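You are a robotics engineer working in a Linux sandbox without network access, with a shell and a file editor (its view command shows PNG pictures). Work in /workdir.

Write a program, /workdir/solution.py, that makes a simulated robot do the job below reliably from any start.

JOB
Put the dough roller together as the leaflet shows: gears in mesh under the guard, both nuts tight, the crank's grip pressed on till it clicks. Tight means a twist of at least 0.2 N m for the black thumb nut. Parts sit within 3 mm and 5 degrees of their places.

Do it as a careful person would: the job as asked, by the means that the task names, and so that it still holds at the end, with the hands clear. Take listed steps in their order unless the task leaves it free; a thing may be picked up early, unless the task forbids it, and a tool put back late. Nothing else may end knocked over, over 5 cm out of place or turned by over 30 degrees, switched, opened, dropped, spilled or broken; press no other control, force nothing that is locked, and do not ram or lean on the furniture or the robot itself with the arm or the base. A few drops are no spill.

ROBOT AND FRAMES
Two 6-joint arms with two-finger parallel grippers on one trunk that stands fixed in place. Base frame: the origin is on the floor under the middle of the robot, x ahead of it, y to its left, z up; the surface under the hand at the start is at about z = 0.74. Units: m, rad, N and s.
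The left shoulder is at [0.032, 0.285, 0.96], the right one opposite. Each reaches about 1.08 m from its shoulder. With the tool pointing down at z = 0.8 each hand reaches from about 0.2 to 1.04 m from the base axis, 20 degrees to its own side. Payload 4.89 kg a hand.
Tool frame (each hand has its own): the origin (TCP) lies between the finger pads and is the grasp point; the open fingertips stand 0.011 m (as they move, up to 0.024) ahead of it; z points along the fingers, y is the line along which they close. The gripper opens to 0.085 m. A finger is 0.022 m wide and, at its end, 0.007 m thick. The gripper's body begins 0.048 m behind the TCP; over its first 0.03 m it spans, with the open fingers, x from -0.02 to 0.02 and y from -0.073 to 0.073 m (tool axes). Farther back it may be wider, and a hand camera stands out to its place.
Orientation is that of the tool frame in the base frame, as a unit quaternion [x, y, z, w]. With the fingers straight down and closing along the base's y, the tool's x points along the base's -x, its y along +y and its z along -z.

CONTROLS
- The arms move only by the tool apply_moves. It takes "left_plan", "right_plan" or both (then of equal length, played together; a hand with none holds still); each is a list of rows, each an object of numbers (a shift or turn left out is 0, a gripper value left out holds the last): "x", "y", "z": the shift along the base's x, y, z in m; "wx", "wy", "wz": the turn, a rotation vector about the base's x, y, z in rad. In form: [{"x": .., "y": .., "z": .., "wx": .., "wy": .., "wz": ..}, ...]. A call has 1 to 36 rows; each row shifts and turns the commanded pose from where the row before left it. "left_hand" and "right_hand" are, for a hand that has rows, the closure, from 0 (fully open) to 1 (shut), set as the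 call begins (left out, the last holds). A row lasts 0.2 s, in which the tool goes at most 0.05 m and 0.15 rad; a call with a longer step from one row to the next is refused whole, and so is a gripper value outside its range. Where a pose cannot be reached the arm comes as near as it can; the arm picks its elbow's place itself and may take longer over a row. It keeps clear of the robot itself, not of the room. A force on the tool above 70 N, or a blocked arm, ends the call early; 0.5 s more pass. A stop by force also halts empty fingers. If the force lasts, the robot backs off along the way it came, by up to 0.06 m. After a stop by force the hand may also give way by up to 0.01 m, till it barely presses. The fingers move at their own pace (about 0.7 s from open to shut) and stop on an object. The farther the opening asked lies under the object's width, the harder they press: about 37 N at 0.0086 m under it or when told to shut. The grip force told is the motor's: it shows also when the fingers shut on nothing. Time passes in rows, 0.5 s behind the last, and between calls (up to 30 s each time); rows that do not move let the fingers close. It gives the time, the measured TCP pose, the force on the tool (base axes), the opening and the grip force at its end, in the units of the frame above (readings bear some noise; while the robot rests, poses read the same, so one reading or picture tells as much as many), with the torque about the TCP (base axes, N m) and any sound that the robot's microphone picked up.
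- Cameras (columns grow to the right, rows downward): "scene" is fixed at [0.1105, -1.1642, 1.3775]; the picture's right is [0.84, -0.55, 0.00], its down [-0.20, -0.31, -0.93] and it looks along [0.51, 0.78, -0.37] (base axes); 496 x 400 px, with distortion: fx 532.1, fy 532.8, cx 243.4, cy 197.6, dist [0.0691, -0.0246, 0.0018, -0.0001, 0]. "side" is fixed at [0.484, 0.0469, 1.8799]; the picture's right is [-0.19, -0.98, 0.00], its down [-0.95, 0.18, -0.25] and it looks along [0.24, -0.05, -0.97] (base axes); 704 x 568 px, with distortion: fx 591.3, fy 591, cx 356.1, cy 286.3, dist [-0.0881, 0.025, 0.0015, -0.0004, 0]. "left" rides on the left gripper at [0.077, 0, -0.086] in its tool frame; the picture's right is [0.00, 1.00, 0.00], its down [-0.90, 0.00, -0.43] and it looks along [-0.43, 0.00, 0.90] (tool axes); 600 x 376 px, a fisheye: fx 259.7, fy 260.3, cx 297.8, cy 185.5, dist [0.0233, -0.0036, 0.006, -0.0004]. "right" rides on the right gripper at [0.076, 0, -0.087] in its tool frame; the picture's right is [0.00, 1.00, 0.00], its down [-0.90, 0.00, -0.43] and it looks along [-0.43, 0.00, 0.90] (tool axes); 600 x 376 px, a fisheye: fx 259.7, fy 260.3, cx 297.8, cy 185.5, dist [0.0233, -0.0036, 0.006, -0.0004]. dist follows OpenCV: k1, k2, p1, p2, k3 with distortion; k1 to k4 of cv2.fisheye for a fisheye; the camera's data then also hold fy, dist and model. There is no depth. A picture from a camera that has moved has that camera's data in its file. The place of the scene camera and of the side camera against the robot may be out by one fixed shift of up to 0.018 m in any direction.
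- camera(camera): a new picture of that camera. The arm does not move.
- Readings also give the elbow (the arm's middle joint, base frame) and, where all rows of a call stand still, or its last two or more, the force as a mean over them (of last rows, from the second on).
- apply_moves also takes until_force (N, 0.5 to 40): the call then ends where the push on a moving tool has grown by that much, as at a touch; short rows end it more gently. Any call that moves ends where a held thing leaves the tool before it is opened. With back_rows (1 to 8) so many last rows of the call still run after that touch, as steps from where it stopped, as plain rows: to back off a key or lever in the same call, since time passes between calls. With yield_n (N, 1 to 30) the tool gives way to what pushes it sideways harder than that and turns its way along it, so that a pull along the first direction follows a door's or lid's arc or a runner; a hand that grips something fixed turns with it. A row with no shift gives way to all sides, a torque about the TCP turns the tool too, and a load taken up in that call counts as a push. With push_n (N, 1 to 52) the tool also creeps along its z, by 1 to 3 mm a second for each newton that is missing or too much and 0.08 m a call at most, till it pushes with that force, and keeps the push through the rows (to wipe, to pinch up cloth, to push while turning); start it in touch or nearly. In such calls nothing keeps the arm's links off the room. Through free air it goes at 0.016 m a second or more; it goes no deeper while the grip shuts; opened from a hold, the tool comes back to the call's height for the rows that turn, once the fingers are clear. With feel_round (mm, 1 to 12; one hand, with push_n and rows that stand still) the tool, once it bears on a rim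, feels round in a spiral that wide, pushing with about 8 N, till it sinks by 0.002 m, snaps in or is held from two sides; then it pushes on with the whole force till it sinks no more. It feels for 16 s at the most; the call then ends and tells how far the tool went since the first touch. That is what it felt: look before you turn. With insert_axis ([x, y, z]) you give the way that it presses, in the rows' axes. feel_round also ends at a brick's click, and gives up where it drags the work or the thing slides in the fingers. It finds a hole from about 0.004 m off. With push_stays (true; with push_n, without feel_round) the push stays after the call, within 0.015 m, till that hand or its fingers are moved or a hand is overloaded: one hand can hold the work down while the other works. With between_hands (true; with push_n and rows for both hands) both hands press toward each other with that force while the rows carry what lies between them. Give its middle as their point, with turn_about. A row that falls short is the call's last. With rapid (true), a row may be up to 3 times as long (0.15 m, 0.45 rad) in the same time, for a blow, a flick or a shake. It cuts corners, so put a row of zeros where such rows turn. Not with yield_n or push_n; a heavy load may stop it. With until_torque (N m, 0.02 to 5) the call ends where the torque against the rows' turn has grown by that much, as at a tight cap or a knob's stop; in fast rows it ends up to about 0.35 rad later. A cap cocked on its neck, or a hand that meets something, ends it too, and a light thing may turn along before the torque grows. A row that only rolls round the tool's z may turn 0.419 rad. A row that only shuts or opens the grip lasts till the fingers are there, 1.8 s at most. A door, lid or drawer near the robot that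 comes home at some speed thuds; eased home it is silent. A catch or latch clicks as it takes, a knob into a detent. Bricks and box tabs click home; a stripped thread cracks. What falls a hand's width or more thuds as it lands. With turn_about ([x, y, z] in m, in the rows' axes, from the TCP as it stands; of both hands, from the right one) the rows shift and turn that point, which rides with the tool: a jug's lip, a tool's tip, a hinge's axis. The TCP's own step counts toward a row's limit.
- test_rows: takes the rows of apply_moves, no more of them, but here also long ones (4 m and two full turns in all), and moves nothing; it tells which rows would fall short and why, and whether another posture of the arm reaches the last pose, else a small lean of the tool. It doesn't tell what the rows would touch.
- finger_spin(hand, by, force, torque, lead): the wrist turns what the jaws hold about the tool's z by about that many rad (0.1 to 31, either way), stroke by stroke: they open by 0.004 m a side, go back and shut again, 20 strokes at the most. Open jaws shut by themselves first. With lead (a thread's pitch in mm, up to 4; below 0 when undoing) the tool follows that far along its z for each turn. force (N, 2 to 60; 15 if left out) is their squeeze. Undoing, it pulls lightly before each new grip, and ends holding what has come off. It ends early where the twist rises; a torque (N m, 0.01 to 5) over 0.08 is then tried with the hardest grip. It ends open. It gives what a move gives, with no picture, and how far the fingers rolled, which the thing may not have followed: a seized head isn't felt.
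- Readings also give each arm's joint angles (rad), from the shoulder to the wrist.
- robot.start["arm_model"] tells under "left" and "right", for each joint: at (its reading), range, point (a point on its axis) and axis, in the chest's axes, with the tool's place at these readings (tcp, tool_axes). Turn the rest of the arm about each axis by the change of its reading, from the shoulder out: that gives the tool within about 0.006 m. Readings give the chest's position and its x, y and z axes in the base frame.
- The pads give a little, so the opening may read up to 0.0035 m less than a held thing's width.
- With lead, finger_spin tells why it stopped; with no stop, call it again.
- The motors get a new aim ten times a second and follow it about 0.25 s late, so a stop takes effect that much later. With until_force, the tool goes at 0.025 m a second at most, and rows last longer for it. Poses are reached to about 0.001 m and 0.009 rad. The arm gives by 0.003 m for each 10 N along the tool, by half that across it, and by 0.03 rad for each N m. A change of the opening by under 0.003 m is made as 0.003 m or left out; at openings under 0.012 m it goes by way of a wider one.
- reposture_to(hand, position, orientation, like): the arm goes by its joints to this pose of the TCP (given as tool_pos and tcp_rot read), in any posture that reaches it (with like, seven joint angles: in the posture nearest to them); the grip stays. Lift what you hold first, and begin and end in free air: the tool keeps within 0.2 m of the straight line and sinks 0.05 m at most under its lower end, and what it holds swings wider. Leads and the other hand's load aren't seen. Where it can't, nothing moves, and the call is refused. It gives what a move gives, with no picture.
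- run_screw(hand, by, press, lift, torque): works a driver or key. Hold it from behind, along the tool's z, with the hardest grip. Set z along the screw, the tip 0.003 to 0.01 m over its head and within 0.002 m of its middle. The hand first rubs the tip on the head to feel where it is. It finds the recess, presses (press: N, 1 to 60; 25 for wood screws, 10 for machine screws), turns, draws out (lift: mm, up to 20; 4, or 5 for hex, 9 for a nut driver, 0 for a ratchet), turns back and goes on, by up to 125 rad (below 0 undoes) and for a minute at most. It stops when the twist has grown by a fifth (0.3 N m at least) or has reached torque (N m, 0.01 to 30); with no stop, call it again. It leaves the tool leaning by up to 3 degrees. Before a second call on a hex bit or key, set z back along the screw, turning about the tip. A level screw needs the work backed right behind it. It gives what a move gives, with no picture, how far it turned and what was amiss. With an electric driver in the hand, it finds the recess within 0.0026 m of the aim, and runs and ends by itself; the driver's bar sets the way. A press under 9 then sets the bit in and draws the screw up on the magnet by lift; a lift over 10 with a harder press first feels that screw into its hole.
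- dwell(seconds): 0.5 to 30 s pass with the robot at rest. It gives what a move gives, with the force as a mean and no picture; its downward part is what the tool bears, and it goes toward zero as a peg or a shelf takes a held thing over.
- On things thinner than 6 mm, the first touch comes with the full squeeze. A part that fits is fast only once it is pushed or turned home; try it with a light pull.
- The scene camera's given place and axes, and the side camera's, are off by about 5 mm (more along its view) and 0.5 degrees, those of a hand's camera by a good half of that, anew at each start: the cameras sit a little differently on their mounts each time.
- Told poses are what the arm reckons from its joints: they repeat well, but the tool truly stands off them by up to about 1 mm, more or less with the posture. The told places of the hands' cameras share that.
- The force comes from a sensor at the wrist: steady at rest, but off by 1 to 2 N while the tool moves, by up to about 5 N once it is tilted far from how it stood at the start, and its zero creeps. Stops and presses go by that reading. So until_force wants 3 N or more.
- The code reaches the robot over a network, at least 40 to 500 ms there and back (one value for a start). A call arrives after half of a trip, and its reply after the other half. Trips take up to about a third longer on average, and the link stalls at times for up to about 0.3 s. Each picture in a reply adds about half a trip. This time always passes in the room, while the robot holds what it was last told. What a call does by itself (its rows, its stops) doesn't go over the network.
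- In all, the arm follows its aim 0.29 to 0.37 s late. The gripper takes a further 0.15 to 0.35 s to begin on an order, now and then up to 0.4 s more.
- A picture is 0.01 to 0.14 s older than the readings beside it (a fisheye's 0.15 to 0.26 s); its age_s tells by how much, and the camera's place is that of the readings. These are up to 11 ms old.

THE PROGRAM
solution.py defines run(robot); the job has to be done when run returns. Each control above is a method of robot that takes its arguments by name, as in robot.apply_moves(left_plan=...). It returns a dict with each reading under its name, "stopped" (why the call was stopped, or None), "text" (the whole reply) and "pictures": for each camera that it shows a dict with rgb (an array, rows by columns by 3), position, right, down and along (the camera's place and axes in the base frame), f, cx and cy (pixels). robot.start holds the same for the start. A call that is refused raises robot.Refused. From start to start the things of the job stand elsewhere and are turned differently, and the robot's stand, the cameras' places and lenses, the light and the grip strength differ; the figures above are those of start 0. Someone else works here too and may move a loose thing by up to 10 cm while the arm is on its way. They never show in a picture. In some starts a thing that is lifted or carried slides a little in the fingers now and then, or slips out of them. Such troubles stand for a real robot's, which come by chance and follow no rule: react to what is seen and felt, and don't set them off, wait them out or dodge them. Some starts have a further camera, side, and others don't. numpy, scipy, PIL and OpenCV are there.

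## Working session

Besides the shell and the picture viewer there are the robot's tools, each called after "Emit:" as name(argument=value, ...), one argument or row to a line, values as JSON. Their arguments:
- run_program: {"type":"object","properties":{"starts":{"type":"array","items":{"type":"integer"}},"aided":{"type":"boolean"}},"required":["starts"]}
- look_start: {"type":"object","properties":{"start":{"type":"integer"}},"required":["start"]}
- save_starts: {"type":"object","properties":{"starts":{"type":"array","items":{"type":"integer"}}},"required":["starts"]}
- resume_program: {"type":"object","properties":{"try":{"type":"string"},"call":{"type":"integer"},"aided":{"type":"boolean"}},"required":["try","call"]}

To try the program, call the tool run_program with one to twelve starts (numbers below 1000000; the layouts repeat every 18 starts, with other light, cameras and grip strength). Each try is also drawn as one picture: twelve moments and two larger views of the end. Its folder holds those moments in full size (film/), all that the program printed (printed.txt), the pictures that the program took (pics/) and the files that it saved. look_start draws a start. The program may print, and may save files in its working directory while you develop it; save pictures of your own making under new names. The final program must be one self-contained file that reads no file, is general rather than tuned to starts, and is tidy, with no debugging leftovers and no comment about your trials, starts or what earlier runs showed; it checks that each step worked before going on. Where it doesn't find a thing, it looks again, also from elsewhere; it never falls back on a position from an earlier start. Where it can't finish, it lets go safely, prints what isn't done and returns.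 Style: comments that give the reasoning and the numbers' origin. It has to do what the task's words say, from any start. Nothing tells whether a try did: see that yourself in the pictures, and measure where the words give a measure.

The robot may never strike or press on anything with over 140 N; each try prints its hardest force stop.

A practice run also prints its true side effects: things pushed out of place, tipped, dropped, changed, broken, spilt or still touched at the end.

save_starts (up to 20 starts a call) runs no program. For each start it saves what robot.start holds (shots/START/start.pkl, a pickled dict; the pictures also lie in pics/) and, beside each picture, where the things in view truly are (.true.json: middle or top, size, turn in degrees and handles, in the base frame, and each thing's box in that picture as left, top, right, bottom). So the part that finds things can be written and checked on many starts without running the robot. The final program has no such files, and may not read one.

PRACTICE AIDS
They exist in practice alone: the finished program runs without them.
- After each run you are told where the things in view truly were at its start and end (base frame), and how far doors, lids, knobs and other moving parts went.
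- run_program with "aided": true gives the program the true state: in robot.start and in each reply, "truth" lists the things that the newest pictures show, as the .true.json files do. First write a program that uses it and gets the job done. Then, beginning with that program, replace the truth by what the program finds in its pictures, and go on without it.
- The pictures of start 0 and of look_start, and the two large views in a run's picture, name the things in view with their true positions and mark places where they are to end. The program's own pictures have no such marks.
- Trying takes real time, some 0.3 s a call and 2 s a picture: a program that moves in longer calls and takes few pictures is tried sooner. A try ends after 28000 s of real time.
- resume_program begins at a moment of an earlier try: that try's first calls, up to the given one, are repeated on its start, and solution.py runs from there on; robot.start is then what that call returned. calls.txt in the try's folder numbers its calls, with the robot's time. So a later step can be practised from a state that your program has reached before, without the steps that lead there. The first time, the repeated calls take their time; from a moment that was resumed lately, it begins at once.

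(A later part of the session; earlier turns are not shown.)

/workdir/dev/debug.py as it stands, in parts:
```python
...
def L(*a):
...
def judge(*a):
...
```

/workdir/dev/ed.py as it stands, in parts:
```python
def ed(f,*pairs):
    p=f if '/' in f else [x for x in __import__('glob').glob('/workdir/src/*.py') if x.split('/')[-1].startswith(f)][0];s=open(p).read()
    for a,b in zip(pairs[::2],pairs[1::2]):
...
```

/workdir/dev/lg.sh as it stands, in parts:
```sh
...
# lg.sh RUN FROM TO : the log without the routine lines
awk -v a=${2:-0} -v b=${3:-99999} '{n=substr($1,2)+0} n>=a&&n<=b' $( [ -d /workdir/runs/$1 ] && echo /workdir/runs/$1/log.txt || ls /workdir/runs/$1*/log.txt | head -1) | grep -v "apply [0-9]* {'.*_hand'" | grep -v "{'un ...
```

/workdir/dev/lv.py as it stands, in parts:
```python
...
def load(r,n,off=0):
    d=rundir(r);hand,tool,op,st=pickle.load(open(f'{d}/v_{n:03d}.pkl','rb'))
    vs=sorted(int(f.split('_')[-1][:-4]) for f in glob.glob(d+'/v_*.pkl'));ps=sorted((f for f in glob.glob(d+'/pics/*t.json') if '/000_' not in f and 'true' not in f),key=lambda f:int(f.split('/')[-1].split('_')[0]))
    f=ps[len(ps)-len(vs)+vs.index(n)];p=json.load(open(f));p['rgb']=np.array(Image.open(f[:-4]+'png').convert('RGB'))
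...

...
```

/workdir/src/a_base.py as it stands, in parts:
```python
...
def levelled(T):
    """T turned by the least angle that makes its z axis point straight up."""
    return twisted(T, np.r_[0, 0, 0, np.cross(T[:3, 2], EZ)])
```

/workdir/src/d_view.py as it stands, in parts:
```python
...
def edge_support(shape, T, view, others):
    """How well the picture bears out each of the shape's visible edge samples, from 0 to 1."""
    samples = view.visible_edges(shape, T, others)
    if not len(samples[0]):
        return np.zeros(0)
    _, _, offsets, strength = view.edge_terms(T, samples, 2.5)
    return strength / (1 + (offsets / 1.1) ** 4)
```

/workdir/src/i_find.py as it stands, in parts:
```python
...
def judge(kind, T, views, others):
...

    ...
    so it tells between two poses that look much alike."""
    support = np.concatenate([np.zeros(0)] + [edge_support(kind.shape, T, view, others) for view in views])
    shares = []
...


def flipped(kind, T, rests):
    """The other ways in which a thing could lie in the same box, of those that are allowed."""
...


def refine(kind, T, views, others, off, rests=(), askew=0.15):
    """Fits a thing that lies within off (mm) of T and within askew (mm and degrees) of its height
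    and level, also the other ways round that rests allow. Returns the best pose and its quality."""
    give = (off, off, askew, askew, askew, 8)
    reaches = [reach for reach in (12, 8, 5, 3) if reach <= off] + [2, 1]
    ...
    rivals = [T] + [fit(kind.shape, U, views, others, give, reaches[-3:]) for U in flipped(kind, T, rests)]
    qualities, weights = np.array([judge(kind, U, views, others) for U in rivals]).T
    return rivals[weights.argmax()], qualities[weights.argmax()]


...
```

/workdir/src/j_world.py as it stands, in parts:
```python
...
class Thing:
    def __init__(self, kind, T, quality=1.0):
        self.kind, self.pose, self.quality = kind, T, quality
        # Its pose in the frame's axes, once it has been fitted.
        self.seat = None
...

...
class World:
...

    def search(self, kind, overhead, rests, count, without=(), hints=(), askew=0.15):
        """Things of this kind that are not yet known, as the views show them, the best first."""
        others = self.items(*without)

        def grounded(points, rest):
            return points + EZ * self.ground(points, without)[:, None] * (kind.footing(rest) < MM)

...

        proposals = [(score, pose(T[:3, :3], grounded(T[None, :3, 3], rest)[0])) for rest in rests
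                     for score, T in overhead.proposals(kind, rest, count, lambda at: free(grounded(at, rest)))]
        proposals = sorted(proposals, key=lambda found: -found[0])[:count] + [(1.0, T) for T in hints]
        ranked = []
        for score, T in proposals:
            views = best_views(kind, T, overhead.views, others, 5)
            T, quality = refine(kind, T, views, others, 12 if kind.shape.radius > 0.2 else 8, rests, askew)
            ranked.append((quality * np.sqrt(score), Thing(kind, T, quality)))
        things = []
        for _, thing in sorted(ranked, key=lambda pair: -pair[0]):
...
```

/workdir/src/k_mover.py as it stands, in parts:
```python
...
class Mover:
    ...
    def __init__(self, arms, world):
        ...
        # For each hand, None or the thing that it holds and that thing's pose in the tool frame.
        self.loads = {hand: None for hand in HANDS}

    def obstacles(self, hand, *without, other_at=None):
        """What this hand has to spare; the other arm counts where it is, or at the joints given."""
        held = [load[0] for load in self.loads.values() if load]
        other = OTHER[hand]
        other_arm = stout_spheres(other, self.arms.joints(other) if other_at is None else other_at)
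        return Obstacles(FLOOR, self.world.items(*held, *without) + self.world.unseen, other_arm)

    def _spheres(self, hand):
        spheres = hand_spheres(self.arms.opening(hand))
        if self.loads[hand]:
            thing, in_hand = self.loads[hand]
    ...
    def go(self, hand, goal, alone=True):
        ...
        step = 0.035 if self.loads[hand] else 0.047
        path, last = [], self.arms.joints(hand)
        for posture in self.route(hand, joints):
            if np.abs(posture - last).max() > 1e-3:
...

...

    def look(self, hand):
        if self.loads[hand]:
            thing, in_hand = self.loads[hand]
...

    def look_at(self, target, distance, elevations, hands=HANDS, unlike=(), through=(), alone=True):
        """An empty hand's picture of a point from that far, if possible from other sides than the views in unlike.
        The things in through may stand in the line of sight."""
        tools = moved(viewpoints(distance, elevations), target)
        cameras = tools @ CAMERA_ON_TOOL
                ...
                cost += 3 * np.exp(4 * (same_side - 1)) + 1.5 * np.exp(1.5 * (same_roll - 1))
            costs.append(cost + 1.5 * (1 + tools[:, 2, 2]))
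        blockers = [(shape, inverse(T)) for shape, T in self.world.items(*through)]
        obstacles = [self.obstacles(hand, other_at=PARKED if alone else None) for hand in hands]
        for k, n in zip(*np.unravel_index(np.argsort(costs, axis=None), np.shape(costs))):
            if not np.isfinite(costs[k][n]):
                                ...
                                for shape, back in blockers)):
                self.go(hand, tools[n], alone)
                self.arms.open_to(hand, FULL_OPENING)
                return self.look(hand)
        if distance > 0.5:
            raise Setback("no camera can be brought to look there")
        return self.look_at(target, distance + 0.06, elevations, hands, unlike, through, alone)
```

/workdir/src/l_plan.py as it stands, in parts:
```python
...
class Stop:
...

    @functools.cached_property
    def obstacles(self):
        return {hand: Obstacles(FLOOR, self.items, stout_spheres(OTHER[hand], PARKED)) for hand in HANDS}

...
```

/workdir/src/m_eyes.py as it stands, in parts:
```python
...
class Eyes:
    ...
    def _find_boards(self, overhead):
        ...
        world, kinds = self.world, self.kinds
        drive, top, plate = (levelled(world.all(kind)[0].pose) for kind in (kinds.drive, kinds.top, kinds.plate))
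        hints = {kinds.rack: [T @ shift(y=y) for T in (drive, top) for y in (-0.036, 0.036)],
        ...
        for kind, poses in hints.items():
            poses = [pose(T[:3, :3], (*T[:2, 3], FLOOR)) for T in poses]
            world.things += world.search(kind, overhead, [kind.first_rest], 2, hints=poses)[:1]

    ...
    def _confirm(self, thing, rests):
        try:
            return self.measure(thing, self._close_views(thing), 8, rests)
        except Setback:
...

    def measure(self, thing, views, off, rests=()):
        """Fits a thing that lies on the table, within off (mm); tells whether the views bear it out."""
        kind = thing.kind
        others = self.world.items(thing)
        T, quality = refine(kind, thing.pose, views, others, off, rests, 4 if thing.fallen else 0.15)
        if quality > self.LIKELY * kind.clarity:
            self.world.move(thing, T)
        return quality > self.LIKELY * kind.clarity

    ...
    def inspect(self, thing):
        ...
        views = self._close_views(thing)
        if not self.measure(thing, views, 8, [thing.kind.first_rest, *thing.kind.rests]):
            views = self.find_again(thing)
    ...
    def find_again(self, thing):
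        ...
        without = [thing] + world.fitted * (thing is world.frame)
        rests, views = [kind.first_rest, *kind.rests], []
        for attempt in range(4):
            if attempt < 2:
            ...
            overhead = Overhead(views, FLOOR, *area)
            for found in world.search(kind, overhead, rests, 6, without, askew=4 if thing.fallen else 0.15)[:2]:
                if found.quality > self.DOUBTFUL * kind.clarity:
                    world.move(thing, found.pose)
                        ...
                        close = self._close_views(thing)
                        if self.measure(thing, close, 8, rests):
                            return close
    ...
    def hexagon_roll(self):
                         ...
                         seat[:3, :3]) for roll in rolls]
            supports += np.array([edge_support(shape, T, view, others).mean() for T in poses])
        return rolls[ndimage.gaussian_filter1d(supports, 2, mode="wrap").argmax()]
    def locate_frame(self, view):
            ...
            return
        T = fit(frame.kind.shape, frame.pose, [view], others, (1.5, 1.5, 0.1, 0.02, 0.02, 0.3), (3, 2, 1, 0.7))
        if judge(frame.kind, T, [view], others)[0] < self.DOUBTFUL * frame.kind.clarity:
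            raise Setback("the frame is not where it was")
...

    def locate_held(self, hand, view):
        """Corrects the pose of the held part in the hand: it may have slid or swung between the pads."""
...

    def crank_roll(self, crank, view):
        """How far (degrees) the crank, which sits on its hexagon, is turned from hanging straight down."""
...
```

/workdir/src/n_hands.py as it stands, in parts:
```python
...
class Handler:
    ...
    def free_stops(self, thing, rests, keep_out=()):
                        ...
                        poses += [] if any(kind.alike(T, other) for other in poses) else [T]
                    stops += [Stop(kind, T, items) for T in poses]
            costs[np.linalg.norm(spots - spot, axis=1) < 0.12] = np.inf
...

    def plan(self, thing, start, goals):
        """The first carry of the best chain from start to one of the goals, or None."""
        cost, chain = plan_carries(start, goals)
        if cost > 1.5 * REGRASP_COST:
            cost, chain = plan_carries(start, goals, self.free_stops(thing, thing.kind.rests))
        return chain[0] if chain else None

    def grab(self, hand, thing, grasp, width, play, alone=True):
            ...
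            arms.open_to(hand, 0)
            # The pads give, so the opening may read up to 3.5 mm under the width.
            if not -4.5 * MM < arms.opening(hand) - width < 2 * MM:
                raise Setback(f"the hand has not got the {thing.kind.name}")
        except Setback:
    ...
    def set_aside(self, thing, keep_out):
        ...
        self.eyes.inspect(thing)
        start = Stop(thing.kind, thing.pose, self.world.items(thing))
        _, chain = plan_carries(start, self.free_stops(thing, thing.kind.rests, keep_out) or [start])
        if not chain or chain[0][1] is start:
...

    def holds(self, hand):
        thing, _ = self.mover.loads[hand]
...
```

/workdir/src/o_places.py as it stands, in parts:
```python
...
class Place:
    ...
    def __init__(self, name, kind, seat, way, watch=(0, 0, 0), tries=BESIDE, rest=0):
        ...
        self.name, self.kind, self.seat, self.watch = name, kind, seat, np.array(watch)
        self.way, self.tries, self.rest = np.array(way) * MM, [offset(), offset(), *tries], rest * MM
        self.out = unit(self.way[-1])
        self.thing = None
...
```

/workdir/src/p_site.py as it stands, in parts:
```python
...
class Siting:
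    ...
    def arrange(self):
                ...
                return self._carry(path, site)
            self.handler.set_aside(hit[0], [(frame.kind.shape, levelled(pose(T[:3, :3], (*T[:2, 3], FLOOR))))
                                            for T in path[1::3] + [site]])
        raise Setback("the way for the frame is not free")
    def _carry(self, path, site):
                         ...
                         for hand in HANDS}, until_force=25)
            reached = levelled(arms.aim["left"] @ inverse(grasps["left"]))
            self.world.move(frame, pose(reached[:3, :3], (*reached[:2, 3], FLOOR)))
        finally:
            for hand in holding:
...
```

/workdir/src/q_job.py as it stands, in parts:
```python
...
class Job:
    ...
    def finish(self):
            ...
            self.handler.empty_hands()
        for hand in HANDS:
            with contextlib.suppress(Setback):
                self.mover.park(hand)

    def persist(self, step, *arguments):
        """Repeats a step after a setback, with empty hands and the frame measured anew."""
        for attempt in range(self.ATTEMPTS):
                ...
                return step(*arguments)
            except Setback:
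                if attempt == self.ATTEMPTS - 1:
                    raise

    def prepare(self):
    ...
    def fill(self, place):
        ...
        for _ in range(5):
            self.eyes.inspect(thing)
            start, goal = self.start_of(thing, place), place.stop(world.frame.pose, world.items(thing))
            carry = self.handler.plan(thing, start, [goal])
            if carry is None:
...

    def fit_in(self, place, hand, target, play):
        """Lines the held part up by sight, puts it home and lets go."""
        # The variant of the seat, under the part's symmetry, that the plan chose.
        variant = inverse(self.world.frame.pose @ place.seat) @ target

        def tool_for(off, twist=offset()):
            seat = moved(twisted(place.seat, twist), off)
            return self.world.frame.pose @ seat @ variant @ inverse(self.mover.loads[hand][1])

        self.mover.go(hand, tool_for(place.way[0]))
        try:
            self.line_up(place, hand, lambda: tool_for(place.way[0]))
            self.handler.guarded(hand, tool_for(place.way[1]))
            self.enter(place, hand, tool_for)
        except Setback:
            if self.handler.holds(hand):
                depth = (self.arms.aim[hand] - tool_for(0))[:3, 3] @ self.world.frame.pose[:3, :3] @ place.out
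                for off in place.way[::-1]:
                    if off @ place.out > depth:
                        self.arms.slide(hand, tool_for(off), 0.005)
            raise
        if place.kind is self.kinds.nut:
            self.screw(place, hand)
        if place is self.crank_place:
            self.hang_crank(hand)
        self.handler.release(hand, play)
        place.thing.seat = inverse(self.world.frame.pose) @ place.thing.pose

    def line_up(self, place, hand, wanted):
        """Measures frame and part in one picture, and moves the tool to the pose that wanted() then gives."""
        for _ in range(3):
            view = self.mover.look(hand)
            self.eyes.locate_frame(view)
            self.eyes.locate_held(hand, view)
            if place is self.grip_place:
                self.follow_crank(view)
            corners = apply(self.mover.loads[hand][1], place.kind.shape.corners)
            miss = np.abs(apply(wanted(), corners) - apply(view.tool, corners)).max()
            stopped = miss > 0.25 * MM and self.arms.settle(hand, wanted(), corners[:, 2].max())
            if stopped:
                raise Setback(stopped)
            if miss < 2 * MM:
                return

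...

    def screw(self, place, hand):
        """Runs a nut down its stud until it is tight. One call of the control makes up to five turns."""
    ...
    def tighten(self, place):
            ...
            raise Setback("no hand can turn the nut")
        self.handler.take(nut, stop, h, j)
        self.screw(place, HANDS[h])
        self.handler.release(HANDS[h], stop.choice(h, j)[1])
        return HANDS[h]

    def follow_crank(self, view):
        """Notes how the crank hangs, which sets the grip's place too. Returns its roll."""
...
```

```bash
cd /workdir && cat > dev/t1.py <<'E'
exec(open('/workdir/dev/lv.py').read())
def w_cells(kind,T,v,o,cell=3):
    s=v.visible_edges(kind.shape,T,o)
    if not len(s[0]): return 0
    P=apply(T,s[0]);px,nr,_=v.edge_frames(P,s[1]@T[:3,:3].T);off,st=v.find_edges(px,nr,2.5);sup=st/(1+(off/1.1)**4)
    c=np.round((px+nr*(off*(sup>.3))[:,None])/cell);_,inv=np.unique(c,axis=0,return_inverse=True)
    return (ndimage.maximum(sup,inv.ravel(),np.arange(inv.max()+1))-.4).sum()
def w_sil(kind,T,v,o,centre,cell=3):
    eye=v.camera[:3,3];R=kind.shape.radius*1.05;ax=axes_from(centre-eye,(.3,.5,.1));st=cell/v.pixels_per_metre(centre)
    g=np.arange(-R*1.3,R*1.3,st);a,b=np.meshgrid(g,g);P=centre+np.c_[a.ravel(),b.ravel()]@ax[:,:2].T
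    B=inverse(T);ins=kind.shape.hides(apply(B,eye),apply(B,eye+2*(P-eye)),0);P=P[ins];P=P[v.free(eye+(P-eye)*(1-R/np.linalg.norm(centre-eye)),o)]
    if not len(P): return 0
    return (v.sample(v.colour(kind.patches[0][0]),v.project(P)[None])[0]/255-.5).sum()
for r in ['017_start3','017_start5','017_start2','017_start19','009_start1','009_start7','008_start13','008_start5','008_start3']:
    d=rundir(r);ns=sorted(int(f.split('_')[-1][:-4]) for f in glob.glob(d+'/v_*.pkl'))
    import re
    ms=[int(x) for l in open(d+'/log.txt') if 'measure guard' in l and 'True' in l for x in re.findall(r'\d+',l.split('guard')[1].split(']')[0])]
    for n in ms:
        try: v,W=load(r,n)
        except Exception as e: print(r,n,e);continue
        if not W.all(K.guard): continue
        g=W.all(K.guard)[0];o=W.items(g);out=[]
        T=fit(K.guard.shape,g.pose,[v],o,(3,3,.15,.15,.15,8),(3,2,1))
        for U in [T]+list(flipped(K.guard,T,K.guard.rests)):
            U=fit(K.guard.shape,U,[v],o,(3,3,.15,.15,.15,8),(3,2,1));out.append((judge(K.guard,U,[v],o)[1],w_cells(K.guard,U,v,o),w_sil(K.guard,U,v,o,g.middle)))
        out=np.array(out);print(r,n,'up' if g.pose[2,2]>.9 else 'lying',*[(out[0]-x).round(0) for x in out[1:]])
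E
python3 dev/t1.py
```

```text
017_start3 295 up [32. 13. 14.]
017_start3 297 up [-39.   4.   4.]
017_start3 301 up [ 13.  -5. -32.]
017_start3 327 up [-37. -12. -15.]
017_start3 329 up [-52.  -1.  -6.]
017_start3 332 up [80. 51. 34.]
017_start5 263 lying [ 0.  0. -2.] [77. 54.  4.] [ 79.  50. -15.]
017_start5 265 lying [11.  0.  1.] [80. 47. 15.] [60. 37. -1.]
017_start5 270 lying [ 5.  6. 64.] [101.  96. 119.] [91. 87. 55.]
017_start5 284 lying [11.  3.  2.] [109.  62.  22.] [85. 45.  1.]
017_start5 286 lying [18. 11. 22.] [97. 48.  0.] [96. 46. 21.]
017_start5 289 lying [20. 15. 59.] [105.  87.   0.] [96. 78. 39.]
017_start2 240 up [33. 15. 17.]
017_start2 242 up [-32. -13.  20.]
017_start2 245 up [13. 14. 18.]
017_start19 343 up [42. 16. 22.]
017_start19 345 up [23. 29. 20.]
017_start19 348 up [78. 47. 38.]
009_start7 246 up [28. 17. 22.]
009_start7 248 up [55. 28. 18.]
009_start7 252 up [71. 42. 36.]Traceback (most recent call last):
  File "/workdir/dev/t1.py", line 17, in <module>
    ms=[int(x) for l in open(d+'/log.txt') if 'measure guard' in l and 'True' in l for x in re.findall(r'\d+',l.split('guard')[1].split(']')[0])]
                        ~~~~^^^^^^^^^^^^^^
FileNotFoundError: [Errno 2] No such file or directory: '/workdir/runs/008_start13/log.txt'
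```

```bash
cd /workdir && cp -r src /workdir/dev/src_017 && cat > dev/e1.py <<'E'
import sys; sys.path.insert(0,'/workdir/dev')
from ed import ed
ed('d_','''    """How well the picture bears out each of the shape's visible edge samples, from 0 to 1."""
    samples = view.visible_edges(shape, T, others)
    if not len(samples[0]):
        return np.zeros(0)
    _, _, offsets, strength = view.edge_terms(T, samples, 2.5)
    return strength / (1 + (offsets / 1.1) ** 4)
''','''    """How well the picture bears out each of the shape's visible edge samples, from 0 to 1, and at which pixel."""
    points, tangents = view.visible_edges(shape, T, others)
    if not len(points):
        return np.zeros(0), np.zeros((0, 2))
    pixels, normals, _ = view.edge_frames(apply(T, points), tangents @ T[:3, :3].T)
    offsets, strength = view.find_edges(pixels, normals, 2.5)
    support = strength / (1 + (offsets / 1.1) ** 4)
    return support, pixels + normals * (offsets * (support > 0.3))[:, None]
''')
ed('i_','[edge_support(kind.shape, T, view, others) for view in views])','[edge_support(kind.shape, T, view, others)[0] for view in views])',
'''def flipped(''','''def credit(kind, T, view, others, cell=3):
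    """A score that tells between the ways in which a thing may lie. Each cell of 3 x 3 px counts
    once: for the pose if it shows the edge or the colour that it should, else against it."""
    support, pixels = edge_support(kind.shape, T, view, others)
    cells, numbers = np.unique(np.round(pixels / cell), axis=0, return_inverse=True)
    best = np.zeros(len(cells))
    np.maximum.at(best, numbers.ravel(), support)
    colour, radius, back = kind.patches[0][0], kind.shape.radius, inverse(T)
    # Pale parts are too like the table for their outline to tell anything.
    if colour == "pale":
        return (best - 0.4).sum()
    eye, middle = view.camera[:3, 3], apply(T, kind.shape.middle)
    steps = np.arange(-1.3 * radius, 1.3 * radius, cell / view.pixels_per_metre(middle))
    rays = middle - eye + np.dstack(np.meshgrid(steps, steps)).reshape(-1, 2) @ axes_from(middle - eye, (3, 5, 1)).T[:2]
    rays = rays[kind.shape.hides(apply(back, eye), apply(back, eye + 2 * rays), 0)]
    fronts = eye + rays * max(0.2, 1 - radius / np.linalg.norm(middle - eye))
    pixels = view.project(np.r_[[middle], fronts[view.free(fronts, others)]])[None]
    matches = view.sample(view.colour(colour), pixels) / 255 - 0.5
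    return (best - 0.4).sum() + (matches * view.sample(view.open_pixels, pixels, cv2.INTER_NEAREST)).sum()


def flipped(''',
'''def refine(kind, T, views, others, off, rests=(), askew=0.15):
    """Fits a thing that lies within off (mm) of T and within askew (mm and degrees) of its height
    and level, also the other ways round that rests allow. Returns the best pose and its quality."""
''','''def refine(kind, T, views, others, off, rests=(), askew=0.15, lead=0.0):
    """Fits a thing that lies within off (mm) of T and within askew (mm and degrees) of its height
    and level, also the other ways round that rests allow, over which earlier views give T a lead
    in credit. Returns the best pose, its quality and its lead."""
''',
'''    qualities, weights = np.array([judge(kind, U, views, others) for U in rivals]).T
    return rivals[weights.argmax()], qualities[weights.argmax()]
''','''    if len(rivals) > 1:
        credits = np.array([sum(credit(kind, U, view, others) for view in views) + lead * (U is T) for U in rivals])
        T, lead = rivals[credits.argmax()], np.diff(np.sort(credits))[-1]
    return T, judge(kind, T, views, others)[0], lead
''')
E
python3 dev/e1.py && cat > dev/t1.py <<'E'
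exec(open('/workdir/dev/lv.py').read())
import re
for r in ['017_start3','017_start5','017_start2','017_start19','009_start1','009_start7']:
    d=rundir(r);row=[]
    for l in open(d+'/log.txt'):
        m=re.search(r'measure ([a-z ]+) \[([\d, ]+)\] True',l)
        if not m: continue
        kind=KN[m[1]];ns=[int(x) for x in m[2].split(',')];vs=[load(r,n)[0] for n in ns];W=load(r,ns[-1])[1]
        g=min(W.all(kind),key=lambda t:np.linalg.norm(vs[-1].project(t.middle)-vs[-1].centre) + 1000*np.linalg.norm(t.middle-vs[-1].camera[:3,3]));o=W.items(g)
        T,q,lead=refine(kind,g.pose,vs,o,8 if len(ns)>1 else 3,[kind.first_rest,*kind.rests])
        row.append(f"{kind.name[:7]}{len(ns)}:{lead*(1 if kind.misfit(T,g.pose)[1]<30 else -1):.0f}")
    print(r,*row)
E
python3 dev/t1.py
```

```text
017_start3 frame2:694 frame2:523 drive r2:56 drive r1:56 bronze 2:46 bronze 1:33 frame2:404 bronze 2:43 bronze 1:38 bronze 2:54 bronze 1:23 top rol2:31 top rol1:0 keeper2:0 keeper1:0 keeper2:0 keeper1:0 guard2:38 guard1:-37 frame2:431 guard2:-36 guard1:86 frame2:271 frame2:416 frame2:387 frame2:424
017_start5 drive r2:59 drive r1:59 bronze 2:31 frame2:599 bronze 2:53 bronze 1:22 bronze 2:34 bronze 1:20 top rol2:47 top rol1:0 keeper2:0 keeper1:0 keeper2:0 keeper1:0 guard2:-2 guard1:68 guard2:24 guard1:73 top pla2:0 top pla1:0 thumb n2:35 thumb n1:17 thumb n2:28 thumb n1:19 dough t2:201 dough t1:97 dough t2:236 dough t1:144 crank2:73 crank1:62 frame2:22 crank2:46 crank1:35 crank2:53 crank1:56 crank2:59 crank1:51
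017_start2 drive r2:77 drive r1:71 bronze 2:67 bronze 1:35 bronze 2:53 bronze 1:23 top rol2:55 top rol1:0 keeper2:0 keeper1:0 keeper2:0 keeper1:0 guard2:38 guard1:35 top pla2:0 top pla1:0 thumb n2:45 thumb n1:28 thumb n2:42 thumb n1:23 dough t2:215 dough t1:136 dough t2:200 dough t1:223 dough t2:279 dough t1:140 crank2:86 crank1:71 crank g2:45 crank g1:59
017_start19 drive r2:83 drive r1:83 bronze 2:49 bronze 1:25 bronze 2:21 bronze 1:9 frame2:703 bronze 2:17 bronze 1:9 top rol2:57 top rol1:0 keeper2:0 keeper1:0 keeper2:0 keeper1:0 guard2:90 guard1:85 top pla2:0 top pla1:0 thumb n2:52 thumb n1:23 thumb n2:41 thumb n1:25 dough t2:158 dough t1:147 dough t2:238 dough t1:135 crank2:77 crank1:45 crank g2:47 crank g1:59
009_start1 drive r2:60 drive r1:69 bronze 2:52 bronze 1:25 bronze 2:33 bronze 1:19 top rol2:48 top rol2:0
009_start7 drive r2:73 drive r1:76 bronze 2:59 bronze 1:33 bronze 2:42 bronze 1:21 top rol2:57 top rol1:0 keeper2:0 keeper1:0 keeper2:0 keeper1:0 guard2:79 guard1:77 top pla2:0 top pla1:0
```

```bash
cd /workdir && cat > dev/e1.py <<'E'
import sys; sys.path.insert(0,'/workdir/dev')
from ed import ed
ed('a_','''    return twisted(T, np.r_[0, 0, 0, np.cross(T[:3, 2], EZ)])
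''','''    return twisted(T, np.r_[0, 0, 0, np.cross(T[:3, 2], EZ)])


def grounded(T):
    """T levelled, and with its origin on the table."""
    return moved(levelled(T), (FLOOR - T[2, 3]) * EZ)
''')
ed('j_','''    def __init__(self, kind, T, quality=1.0):
        self.kind, self.pose, self.quality = kind, T, quality
''','''    def __init__(self, kind, T, quality=1.0, lead=0.0):
        """quality and lead are what refine() made of the views that showed it."""
        self.kind, self.pose, self.quality, self.lead = kind, T, quality, lead
''',
'''    def search(self, kind, overhead, rests, count, without=(), hints=(), askew=0.15):
        """Things of this kind that are not yet known, as the views show them, the best first."""
        others = self.items(*without)

        def grounded(points, rest):
''','''    def dropped(self, thing):
        """The pose at which a thing would first meet something if it sank straight down."""
        points, others = apply(thing.pose, thing.kind.spheres[:, :3]), self.items(thing)
        for down in np.arange(2 * MM, 1, 2 * MM):
            sunk = points - down * EZ
            # Fits are tight, so a graze does not count.
            if min([sunk[:, 2].min() - FLOOR] + [shape.distance(apply(inverse(T), sunk)).min()
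                                                 for shape, T in others]) < -1.5 * MM:
                break
        return moved(thing.pose, (2 * MM - down) * EZ)

    def search(self, kind, overhead, rests, count, without=(), hints=(), fallen=False):
        """Things of this kind that are not yet known, as the views show them, the best first."""
        others, off, tilts = self.items(*without), 12 if kind.shape.radius > 0.2 else 8, [np.zeros(3)]
        if fallen:
            # What has fallen may lie on other things, up to the top plate's height, or lean on them.
            rests = [shift(z=lift) @ rest for lift in (0, 0.012, 0.024) for rest in rests]
            tilts += [min(0.45, 0.014 / kind.shape.radius) * axis for axis in (EX, -EX, EY, -EY)]

        def supported(points, rest):
''',
'''pose(T[:3, :3], grounded(T[None''','''pose(T[:3, :3], supported(T[None''','free(grounded(at, rest))','free(supported(at, rest))',
'''        ranked = []
        for score, T in proposals:
            views = best_views(kind, T, overhead.views, others, 5)
            T, quality = refine(kind, T, views, others, 12 if kind.shape.radius > 0.2 else 8, rests, askew)
            ranked.append((quality * np.sqrt(score), Thing(kind, T, quality)))
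''','''        ranked, middle = [], shift(*kind.shape.middle)
        for score, T in proposals:
            views = best_views(kind, T, overhead.views, others, 5)
            for tilt in tilts:
                start = twisted(T @ middle, np.r_[0, 0, 0, tilt]) @ inverse(middle)
                thing = Thing(kind, *refine(kind, start, views, others, off, rests, 6 if fallen else 0.15))
                ranked.append((thing.quality * np.sqrt(score), thing))
''')
ed('k_','''        """What this hand has to spare; the other arm counts where it is, or at the joints given."""''',
'''        """What this hand has to spare; the other arm counts where it is, or in the postures given."""''',
'''self.arms.joints(other) if other_at is None else other_at)
''','''self.arms.joints(other) if other_at is None else other_at).reshape(-1, 4)
''',
'''        self.loads = {hand: None for hand in HANDS}
''','''        self.loads = {hand: None for hand in HANDS}
        # The tool poses at which something went wrong: the next attempt had better be different.
        self.troubles = []

    def wariness(self, tools):
        """A cost for each of the tool poses: 2 for every trouble within some 3 cm and 15 degrees of it."""
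        costs = np.zeros(tools.shape[:-2])
        for T in self.troubles:
            cosines = ((tools[..., :3, :3] * T[:3, :3]).sum((-1, -2)) - 1) / 2
            costs += 2 * np.exp(20 * (cosines - 1) - ((tools[..., :3, 3] - T[:3, 3]) ** 2).sum(-1) / 0.04 ** 2)
        return costs
''',
'''        path, last = [], self.arms.joints(hand)
''','''        path, last = line_between(self.arms.aim[hand], self.arms.tool(hand), step), self.arms.joints(hand)
''',
'''        if stopped:
            raise Setback(stopped)

    def park''','''        distance, angle = gap_between(self.arms.tool(hand), goal)
        if stopped or distance > 0.008 or angle > 3:
            self.troubles.append(goal)
            raise Setback(stopped or "the arm fell short of a pose")

    def park''',
'''    def look_at(self, target, distance, elevations, hands=HANDS, unlike=(), through=(), alone=True):
        """An empty hand's picture of a point from that far, if possible from other sides than the views in unlike.
        The things in through may stand in the line of sight."""
''','''    def look_at(self, target, distance, elevations, hands=HANDS, unlike=(), through=(), beside=None):
        """An empty hand's picture of a point from that far, if possible from other sides than the views in unlike.
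        The things in through may stand in the line of sight. The other arm is parked first, unless
        beside holds the postures that it is at work in."""
''',
'''            costs.append(cost + 1.5 * (1 + tools[:, 2, 2]))
        blockers = [(shape, inverse(T)) for shape, T in self.world.items(*through)]
        obstacles = [self.obstacles(hand, other_at=PARKED if alone else None) for hand in hands]
''','''            costs.append(cost + 1.5 * (1 + tools[:, 2, 2]) + self.wariness(tools))
        blockers = self.world.items(*through) + ([] if beside is None else [self.gripper(OTHER[hands[0]])])
        blockers = [(shape, inverse(T)) for shape, T in blockers]
        obstacles = [self.obstacles(hand, other_at=PARKED if beside is None else beside) for hand in hands]
''',
'''                self.go(hand, tools[n], alone)
''','''                self.go(hand, tools[n], alone=beside is None)
''',
'''        if distance > 0.5:
            raise Setback("no camera can be brought to look there")
        return self.look_at(target, distance + 0.06, elevations, hands, unlike, through, alone)
''','''        if distance < 0.5:
            return self.look_at(target, distance + 0.06, elevations, hands, unlike, through, beside)
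        if beside is None and through is not self.world.things:
            # Something that lies deep between others shows at least in part from right above.
            return self.look_at(target, 0.26, (70, 85), HANDS, unlike, self.world.things)
        raise Setback("no camera can be brought to look there")
''',
'''    def look(self, hand):
''','''    def gripper(self, hand):
        return gripper_shape(self.arms.opening(hand)), self.arms.tool(hand)

    def look(self, hand):
''')
ed('l_','''    @functools.cached_property
    def obstacles''','''    def shun(self, wariness):
        """Adds the costs that wariness gives for the tool poses; returns the stop."""
        self.costs += wariness((self.pose @ self.kind.turns)[:, None] @ self.kind.grasps)
        self.best = self.costs.min(1)
        return self

    @functools.cached_property
    def obstacles''')
ed('m_','''            poses = [pose(T[:3, :3], (*T[:2, 3], FLOOR)) for T in poses]
            world.things += world.search(kind, overhead, [kind.first_rest], 2, hints=poses)[:1]''',
'''            world.things += world.search(kind, overhead, [kind.first_rest], 2, hints=map(grounded, poses))[:1]''',
'(levelled(world.all(kind)[0].pose) for','(grounded(world.all(kind)[0].pose) for',
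'''            return self.measure(thing, self._close_views(thing), 8, rests)''','''            return self.measure(thing, self._close_views(thing), 8, rests)''',
'''    def measure(self, thing, views, off, rests=()):
        """Fits a thing that lies on the table, within off (mm); tells whether the views bear it out."""
        kind = thing.kind
        others = self.world.items(thing)
        T, quality = refine(kind, thing.pose, views, others, off, rests, 4 if thing.fallen else 0.15)
        if quality > self.LIKELY * kind.clarity:
            self.world.move(thing, T)
''','''    def measure(self, thing, views, off, rests=None):
        """Fits a thing that lies on the table, within off (mm); tells whether the views bear it out."""
        kind, T, rests = thing.kind, thing.pose, rests or [thing.kind.first_rest, *thing.kind.rests]
        if thing is self.world.frame:
            T, rests = grounded(T), ()
        # Earlier views count for no more than one good new one, in case they were misread.
        T, quality, lead = refine(kind, T, views, self.world.items(thing), off, rests,
                                  4 if thing.fallen else 0.15, min(thing.lead, 30))
        if quality > self.LIKELY * kind.clarity:
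            self.world.move(thing, T)
            thing.lead = lead
''',
'''        if not self.measure(thing, views, 8, [thing.kind.first_rest, *thing.kind.rests]):''','''        if not self.measure(thing, views, 8):''',
'''        rests, views = [kind.first_rest, *kind.rests], []
''','''        rests, views, thing.lead = [kind.first_rest, *kind.rests], [], 0
''',
'''            for found in world.search(kind, overhead, rests, 6, without, askew=4 if thing.fallen else 0.15)[:2]:
''','''            # After the first attempt, any part may have been knocked askew.
            thing.fallen |= attempt > 0 and thing is not world.frame
            for found in world.search(kind, overhead, rests, 8, without, fallen=thing.fallen)[:3]:
''','if self.measure(thing, close, 8, rests):','if self.measure(thing, close, 8):',
'edge_support(shape, T, view, others).mean()','edge_support(shape, T, view, others)[0].mean()',
'''        T = fit(frame.kind.shape, frame.pose, [view], others, (1.5, 1.5, 0.1, 0.02, 0.02, 0.3), (3, 2, 1, 0.7))
''','''        # Its height and level give by as much as the arm's told pose may be off.
        T = fit(frame.kind.shape, grounded(frame.pose), [view], others, (1.5, 1.5, 0.7, 0.07, 0.07, 0.3), (3, 2, 1, 0.7))
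''')
s=open('/workdir/src/m_eyes.py').read()
a=s.index('    def locate_held(');b=s.index('    def crank_roll(')
s=s[:a]+'''    def _fit_held(self, hand, views):
        """The held part's quality and pose in the views, and whether it has plainly slid in the fingers."""
        (thing, in_hand), tool = self.mover.loads[hand], views[0].tool
        kind, others = thing.kind, self.world.items(thing) + [self.mover.gripper(hand)]
        pads = shift(z=finger_lead(views[0].opening) - 0.01)

        def fitted(start, give, reaches):
            T = fit(kind.shape, tool @ start, views, others, give, reaches, tool[:3, :3], (inverse(in_hand) @ pads)[:3, 3])
            return sum(credit(kind, T, view, others) for view in views), T

        # Between the pads it can shift and swing, but hardly go across them. Only two views fix all of that.
        give = (2, 0.5, 0.7, 1, 2, 1) if len(views) == 1 else (3, 1, 3, 1.5, 5, 1.5)
        score, T = fitted(in_hand, give, (3, 2, 1, 0.7))
        rivals = [fitted(pads @ at(x, 0, z) @ turn(EY, swing) @ inverse(pads) @ in_hand, (3, 0.5, 3, 1, 6, 1), (4, 3, 2, 1, 0.7))
                  for x, z, swing in itertools.product((-6, 0, 6), (0, 5, 10), (-10, 0, 10))]
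        best, slid = max(rivals, key=lambda rival: rival[0])
        # With more freedom a fit is always a little better; that alone does not show a slide.
        plain = best > score + 10 + 0.3 * abs(score)
        L('  HELD', len(views), round(score), round(best), 'SLID' * int(plain), np.r_[1e3, 1e3, 1e3, 57.3, 57.3, 57.3] * (twist_between(T @ shift(*kind.shape.middle), slid @ shift(*kind.shape.middle)) @ np.kron(np.eye(2), tool[:3, :3])))  #DBG
        T = slid if plain else T
        return judge(kind, T, views, others)[0] / kind.clarity, T, plain

    def _side_view(self, hand, view, bound_for):
        """The other hand's picture of what this one holds. Its camera is aligned on the frame as the
        first view shows that, so that the errors of both arms drop out."""
        frame, thing = self.world.frame, self.mover.loads[hand][0]
        target = apply(view.tool, EZ * (finger_lead(view.opening) + 0.014))
        postures = joints_for(hand, np.array([view.tool, bound_for]))
        side = self.mover.look_at(target, 0.2, (20, 35, 50), (OTHER[hand],), [view] * 3, [thing], postures)
        others = self.world.items(frame) + [self.mover.gripper(hand)]
        T = fit(frame.kind.shape, frame.pose, [side], others, (2, 2, 2, 0.15, 0.15, 0.3), (4, 3, 2, 1, 0.7))
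        if judge(frame.kind, T, [side], others)[0] < self.DOUBTFUL * frame.kind.clarity:
            raise Setback("the side view does not show the frame")
        L('  side', side.n, (side.camera[:3, 3] - target) @ frame.pose[:3, :3] * 1e3, np.r_[1e3, 1e3, 1e3, 57.3, 57.3, 57.3] * twist_between(frame.pose, T))  #DBG
        side.slack = inverse(side.camera) @ frame.pose @ inverse(T) @ side.camera
        return side

    def locate_held(self, hand, view, bound_for=None, twice=False):
        """Corrects the pose of the held part in the hand: it may have slid or swung between the pads.

        The hand's own camera cannot tell much about shifts along its line of sight. So if asked, or in
        doubt, the other hand looks too, clear of the tool's way to the pose that it is bound_for."""
        thing, _ = self.mover.loads[hand]
        quality, T, slid = self._fit_held(hand, [view])
        if bound_for is not None and (twice or slid or quality < self.LIKELY):
            with contextlib.suppress(Setback):
                quality, T, _ = self._fit_held(hand, [view, self._side_view(hand, view, bound_for)])
        if quality < self.DOUBTFUL:
            raise Setback(f"the {thing.kind.name} does not sit in the hand as it should")
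        thing.pose = T
        self.mover.loads[hand] = thing, inverse(view.tool) @ T

'''+s[b:]
open('/workdir/src/m_eyes.py','w').write(s)

ed('n_','''        """The first carry of the best chain from start to one of the goals, or None."""
        cost, chain = plan_carries(start, goals)
        if cost > 1.5 * REGRASP_COST:
            cost, chain = plan_carries(start, goals, self.free_stops(thing, thing.kind.rests))
''','''        """The first carry of the best chain from start to the goal, or None."""
        start, goal = start.shun(self.mover.wariness), goal.shun(self.mover.wariness)
        cost, chain = plan_carries(start, [goal])
        if cost > 1.5 * REGRASP_COST:
            cost, chain = plan_carries(start, [goal], self.free_stops(thing, thing.kind.rests))
''','def plan(self, thing, start, goals):','def plan(self, thing, start, goal):',
'stops += [Stop(kind, T, items) for T in poses]','stops += [Stop(kind, T, items).shun(self.mover.wariness) for T in poses]',
'''        view = self.mover.look(hand)
        if thing is self.world.frame or thing.seat is not None:
            self.eyes.locate_frame(view)
        elif not self.eyes.measure(thing, [view], 3):
''','''        view, planned = self.mover.look(hand), thing.pose
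        if thing is self.world.frame or thing.seat is not None:
            self.eyes.locate_frame(view)
        elif not self.eyes.measure(thing, [view], 3) or gap_between(thing.pose, planned)[1] > 25:
            self.mover.troubles.append(planned @ grasp)
''',
'''            # The pads give, so the opening may read up to 3.5 mm under the width.
            if not -4.5 * MM < arms.opening(hand) - width < 2 * MM:
''','''            if not self._spans(hand, width) or arms.opening(hand) > width + 2 * MM:
''',
'''        except Setback:
            self.withdraw(hand, width + 2 * play)
''','''        except Setback:
            self.mover.troubles.append(tool)
            self.withdraw(hand, width + 2 * play)
''',
'''        start = Stop(thing.kind, thing.pose, self.world.items(thing))
''','''        start = Stop(thing.kind, thing.pose, self.world.items(thing)).shun(self.mover.wariness)
''')
s=open('/workdir/src/n_hands.py').read()
a=s.index('    def holds(')
s=s[:a]+'''    def _spans(self, hand, width):
        """Whether the fingers are on something that wide. The pads give by up to 3.5 mm."""
        return self.arms.opening(hand) > max(width - 4.5 * MM, width / 2)

    def holds(self, hand):
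        load = self.mover.loads[hand]
        slipped = "left the tool" in str(self.arms.reading["stopped"])
        return bool(load) and not slipped and self._spans(hand, load[0].kind.widths[self.grasps[hand]])

    def _resting_stops(self, hand):
        """The stops at which the held part can be let go: where it was taken, then the best free ones."""
        thing, h, j = self.mover.loads[hand][0], HANDS.index(hand), self.grasps[hand]
        for stop in [self.origins[hand], *sorted(self.free_stops(thing, thing.kind.rests), key=lambda s: s.best[h, j])]:
            while np.isfinite(stop.best[h, j]) and not stop.settled(h, j):
                pass
            if np.isfinite(stop.best[h, j]):
                yield stop

    def empty_hands(self):
        """After a setback: sets down what is still held, and notes what has fallen."""
        for hand in HANDS:
            for stop in itertools.islice(self._resting_stops(hand), 4) if self.holds(hand) else ():
                with contextlib.suppress(Setback):
                    self.set_down(hand, stop)
                if not self.holds(hand):
                    break
            if self.holds(hand):
                raise Setback(f"the {self.mover.loads[hand][0].kind.name} cannot be set down")
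            if self.mover.loads[hand]:
                thing, in_hand = self.mover.loads[hand]
                thing.pose, thing.fallen, self.mover.loads[hand] = self.arms.tool(hand) @ in_hand, True, None
                thing.pose = self.world.dropped(thing)

    def let_go(self, hand):
        """The last resort: lowers the held part right where it is until something bears it."""
        height = self.arms.aim[hand][2, 3] - FLOOR
        self.arms.slide(hand, moved(self.arms.aim[hand], -height * EZ), 0.004, until_force=self.TOUCH)
        self.release(hand, Stop.PLAYS[0])
'''
open('/workdir/src/n_hands.py','w').write(s)

ed('o_','''        self.way, self.tries, self.rest = np.array(way) * MM, [offset(), offset(), *tries], rest * MM
''','''        self.way, self.tries, self.rest = np.array(way) * MM, itertools.cycle(tries), rest * MM
''')
ed('p_','''[(frame.kind.shape, levelled(pose(T[:3, :3], (*T[:2, 3], FLOOR))))
                                            for T in path[1::3] + [site]])''','''[(frame.kind.shape, grounded(T)) for T in path[1::3] + [site]])''',
'''            reached = levelled(arms.aim["left"] @ inverse(grasps["left"]))
            self.world.move(frame, pose(reached[:3, :3], (*reached[:2, 3], FLOOR)))
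''','''            self.world.move(frame, grounded(arms.aim["left"] @ inverse(grasps["left"])))
''')
ed('q_','''        for hand in HANDS:
            with contextlib.suppress(Setback):
                self.mover.park(hand)
''','''        for hand in HANDS:
            with contextlib.suppress(Setback):
                if self.handler.holds(hand):
                    self.handler.let_go(hand)
                self.mover.park(hand)
''','carry = self.handler.plan(thing, start, [goal])','carry = self.handler.plan(thing, start, goal)',
'''            self.eyes.inspect(thing)
            start, goal''','''            self.eyes.inspect(thing)
            start, goal''')
s=open('/workdir/src/q_job.py').read()
a=s.index('    def fit_in(');b=s.index('    def screw(')
s=s[:a]+'''    def fit_in(self, place, hand, target, play):
        """Lines the held part up by sight, puts it home and lets go."""
        # The variant of the seat, under the part's symmetry, that the plan chose.
        variant = inverse(self.world.frame.pose @ place.seat) @ target

        def tool_for(off, twist=offset()):
            seat = moved(twisted(place.seat, twist), off)
            return self.world.frame.pose @ seat @ variant @ inverse(self.mover.loads[hand][1])

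        self.mover.go(hand, tool_for(place.way[0]))
        try:
            self.line_up(place, hand, functools.partial(tool_for, place.way[0]), tool_for(0))
            self.handler.guarded(hand, tool_for(place.way[1]))
            self.enter(place, hand, tool_for)
        except Setback:
            if self.handler.holds(hand):
                self.mover.troubles.append(tool_for(0))
                depth = (self.arms.aim[hand] - tool_for(0))[:3, 3] @ self.world.frame.pose[:3, :3] @ place.out
                for off in place.way[::-1]:
                    if off @ place.out > depth:
                        self.arms.slide(hand, tool_for(off), 0.005)
            raise
        try:
            self.mover.park(OTHER[hand])
            if place.kind is self.kinds.nut:
                self.screw(place, hand)
            if place is self.crank_place:
                self.hang_crank(hand)
        finally:
            self.handler.release(hand, play)
            place.thing.seat = inverse(self.world.frame.pose) @ place.thing.pose

    def line_up(self, place, hand, wanted, home, twice=False):
        """Measures frame and part in one picture, and moves the tool to the pose that wanted() then gives.
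        The other hand may look too; it keeps clear of this one's way home."""
        for count in range(3):
            view = self.mover.look(hand)
            self.eyes.locate_frame(view)
            self.eyes.locate_held(hand, view, home, twice and count == 0)
            in_hand = self.mover.loads[hand][1]
            if gap_between(in_hand @ place.kind.grasps[self.handler.grasps[hand]], np.eye(4))[1] > 15:
                raise Setback(f"the {place.kind.name} has swung round in the fingers")
            if place is self.grip_place:
                self.follow_crank(view)
            corners = apply(in_hand, place.kind.shape.corners)
            miss = np.abs(apply(wanted(), corners) - apply(view.tool, corners)).max()
            stopped = miss > 0.25 * MM and self.arms.settle(hand, wanted(), corners[:, 2].max())
            if stopped:
                raise Setback(stopped)
            if miss < 2 * MM:
                return

    def enter(self, place, hand, tool_for):
        """Feels the part in from the last point of its way. Where it is blocked, it looks from the
        side too, and then tries beside. Level fits lie across the own camera's view, so they always do."""
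        for count, twist in enumerate(itertools.chain([offset()] * 2, itertools.islice(place.tries, 8))):
            self.line_up(place, hand, functools.partial(tool_for, place.way[-1], twist), tool_for(0),
                         twice=count > 0 or place.out[2] < 0.5)
            self.arms.slide(hand, tool_for(-3 * MM * place.out, twist), 1 * MM, until_force=self.SEATING_FORCE)
            if not self.handler.holds(hand):
                raise Setback(f"the {place.kind.name} has slipped")
            # The arm gives under the push, and the stop leaves the tool where it barely presses.
            short = (self.arms.tool(hand) - tool_for(0, twist))[:3, 3] @ self.world.frame.pose[:3, :3] @ place.out
            L('  enter', twist[:4] * 1e3, round(short * 1e3, 1))  #DBG
            if short < place.rest + self.SEAT_DISTANCE:
                return
            self.arms.slide(hand, tool_for(place.way[-1], twist), 0.004)
        raise Setback(f"the {place.kind.name} does not go in")

'''+s[b:]
s=s.replace('''        self.handler.take(nut, stop, h, j)
        self.screw(place, HANDS[h])
        self.handler.release(HANDS[h], stop.choice(h, j)[1])
''','''        self.handler.take(nut, stop, h, j)
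        try:
            self.screw(place, HANDS[h])
        finally:
            self.handler.release(HANDS[h], stop.choice(h, j)[1])
''')
open('/workdir/src/q_job.py','w').write(s)
E
python3 dev/e1.py && cat dev/dry.py dev/mock.py
```

```text
src=open('/workdir/dev/plan.py').read();exec(src[:src.index("if __name__")])
import traceback
Eyes.measure=lambda *a,**k:True
Eyes._gone=lambda *a:False
Eyes.locate_frame=lambda *a:None
Eyes.locate_held=lambda *a:None
Eyes.locate_fitted=lambda *a:1.
Job.screw=lambda s,p,h,*a:(s.arms.slide(h,s.arms.aim[h]@shift(z=-.002)),s.tight_nuts.append(p))
Eyes.crank_roll=lambda *a:0.
_hr=Eyes.hexagon_roll
Eyes.hexagon_roll=lambda s:_hr(s)*0
_pg=Job.press_grip
def pg(s):
    h=_pg(s);s.arms.sounds.append('snap');LOG.append(f'push:{h[0]}{np.degrees(np.arccos(-s.arms.tool(h)[2,2]*.99999)):.0f}');return h
Job.press_grip=pg
fit_roll=lambda k,T,*a:T
_grab=Handler.grab;LOG=[]
def grab(s,hand,thing,grasp,width,play,alone=True):
    s.arms.robot.stopw=width;_grab(s,hand,thing,grasp,width,play,alone)
    t=s.arms.tool(hand);LOG.append(f'{thing.kind.name.split()[-1][:3]}:{hand[0]}{np.degrees(np.arccos(-t[2,2]*.99999)):.0f}'+'n'*(play<.005))
Handler.grab=grab
_am=Mock.apply_moves
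def am(s,**k):
    for h in HANDS:
        if k.get(h+'_hand')==1: k[h+'_hand']=1-s.stopw/.085
    return _am(s,**k)
Mock.apply_moves=am
_rel=Handler.release
def rel(s,hand,play):
    LOG[-1]+=f'>{np.degrees(np.arccos(-s.arms.tool(hand)[2,2]*.99999)):.0f}'+'n'*(play<.005);_rel(s,hand,play)
Handler.release=rel
Job.prepare=lambda s:None
Job.ATTEMPTS=1
_chk=Job.check
def chk(s,place,views):
    th=place.thing;s.world.move(th,th.kind.nearest_turn(s.world.frame.pose@place.seat,th.pose));_chk(s,place,views)
Job.check=chk
if __name__=='__main__':
  for s in map(int,sys.argv[1:]):
    t0=time.time();r,J=mockjob(s);LOG.clear()
    try: J.work()
    except Setback as e: LOG.append('FAIL '+str(e)+' '+' '.join(f.name for f in traceback.extract_tb(e.__traceback__)[3:]))
    print(s,r.calls,r.pics,f'{r.rows/5:.0f}s cpu{time.time()-t0:.0f}',*LOG)
exec(open('/workdir/dev/core.py').read())
import sys; sys.path.insert(0,'/workdir/dev')
from truth import things as truth_things
class Mock:
    class Refused(Exception): pass
    def __init__(s,n):
        s.start=pickle.load(open(f'/workdir/shots/{n}/start.pkl','rb')); s.T={h:tool_of(s.start,h) for h in HANDS}; s.w={h:.085 for h in HANDS}
        s.rows=0; s.calls=0; s.pics=0; s.start['truth']=truth_things(n)
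    def reading(s):
        r={'stopped':None,'text':''}
        for h in HANDS:
            r[h+'_tool_pos']=s.T[h][:3,3].copy(); r[h+'_tcp_rot']=Rotation.from_matrix(s.T[h][:3,:3]).as_quat(); r[h+'_grip_width']=s.w[h]; r[h+'_wrist_force']=np.zeros(3); r[h+'_moment']=np.zeros(3)
            r[h+'_joint angles']=np.insert(joints_for(h,s.T[h]),2,0)
        return r
    def apply_moves(s,**k):
        s.calls+=1
        for h in HANDS:
            if h+'_hand' in k: s.w[h]=.085*(1-k[h+'_hand'])
            for row in k.get(h+'_plan',[]):
                t=np.array([row[a] for a in('x','y','z','wx','wy','wz')])
                assert np.linalg.norm(t[:3])<=.05 and np.linalg.norm(t[3:])<=.15,t
                s.T[h]=twisted(s.T[h],t)
                assert np.isfinite(joints_for(h,s.T[h])).all()
        s.rows+=max(len(k.get(h+'_plan',[])) for h in HANDS)
        return s.reading()
    def camera(s,camera):
        s.pics+=1;p=dict(s.start['pictures'][camera]); C=s.T[camera]@CAMERA_ON_TOOL
        p.update(position=C[:3,3],right=C[:3,0],down=C[:3,1],along=C[:3,2]); return {'pictures':{camera:p}}
```

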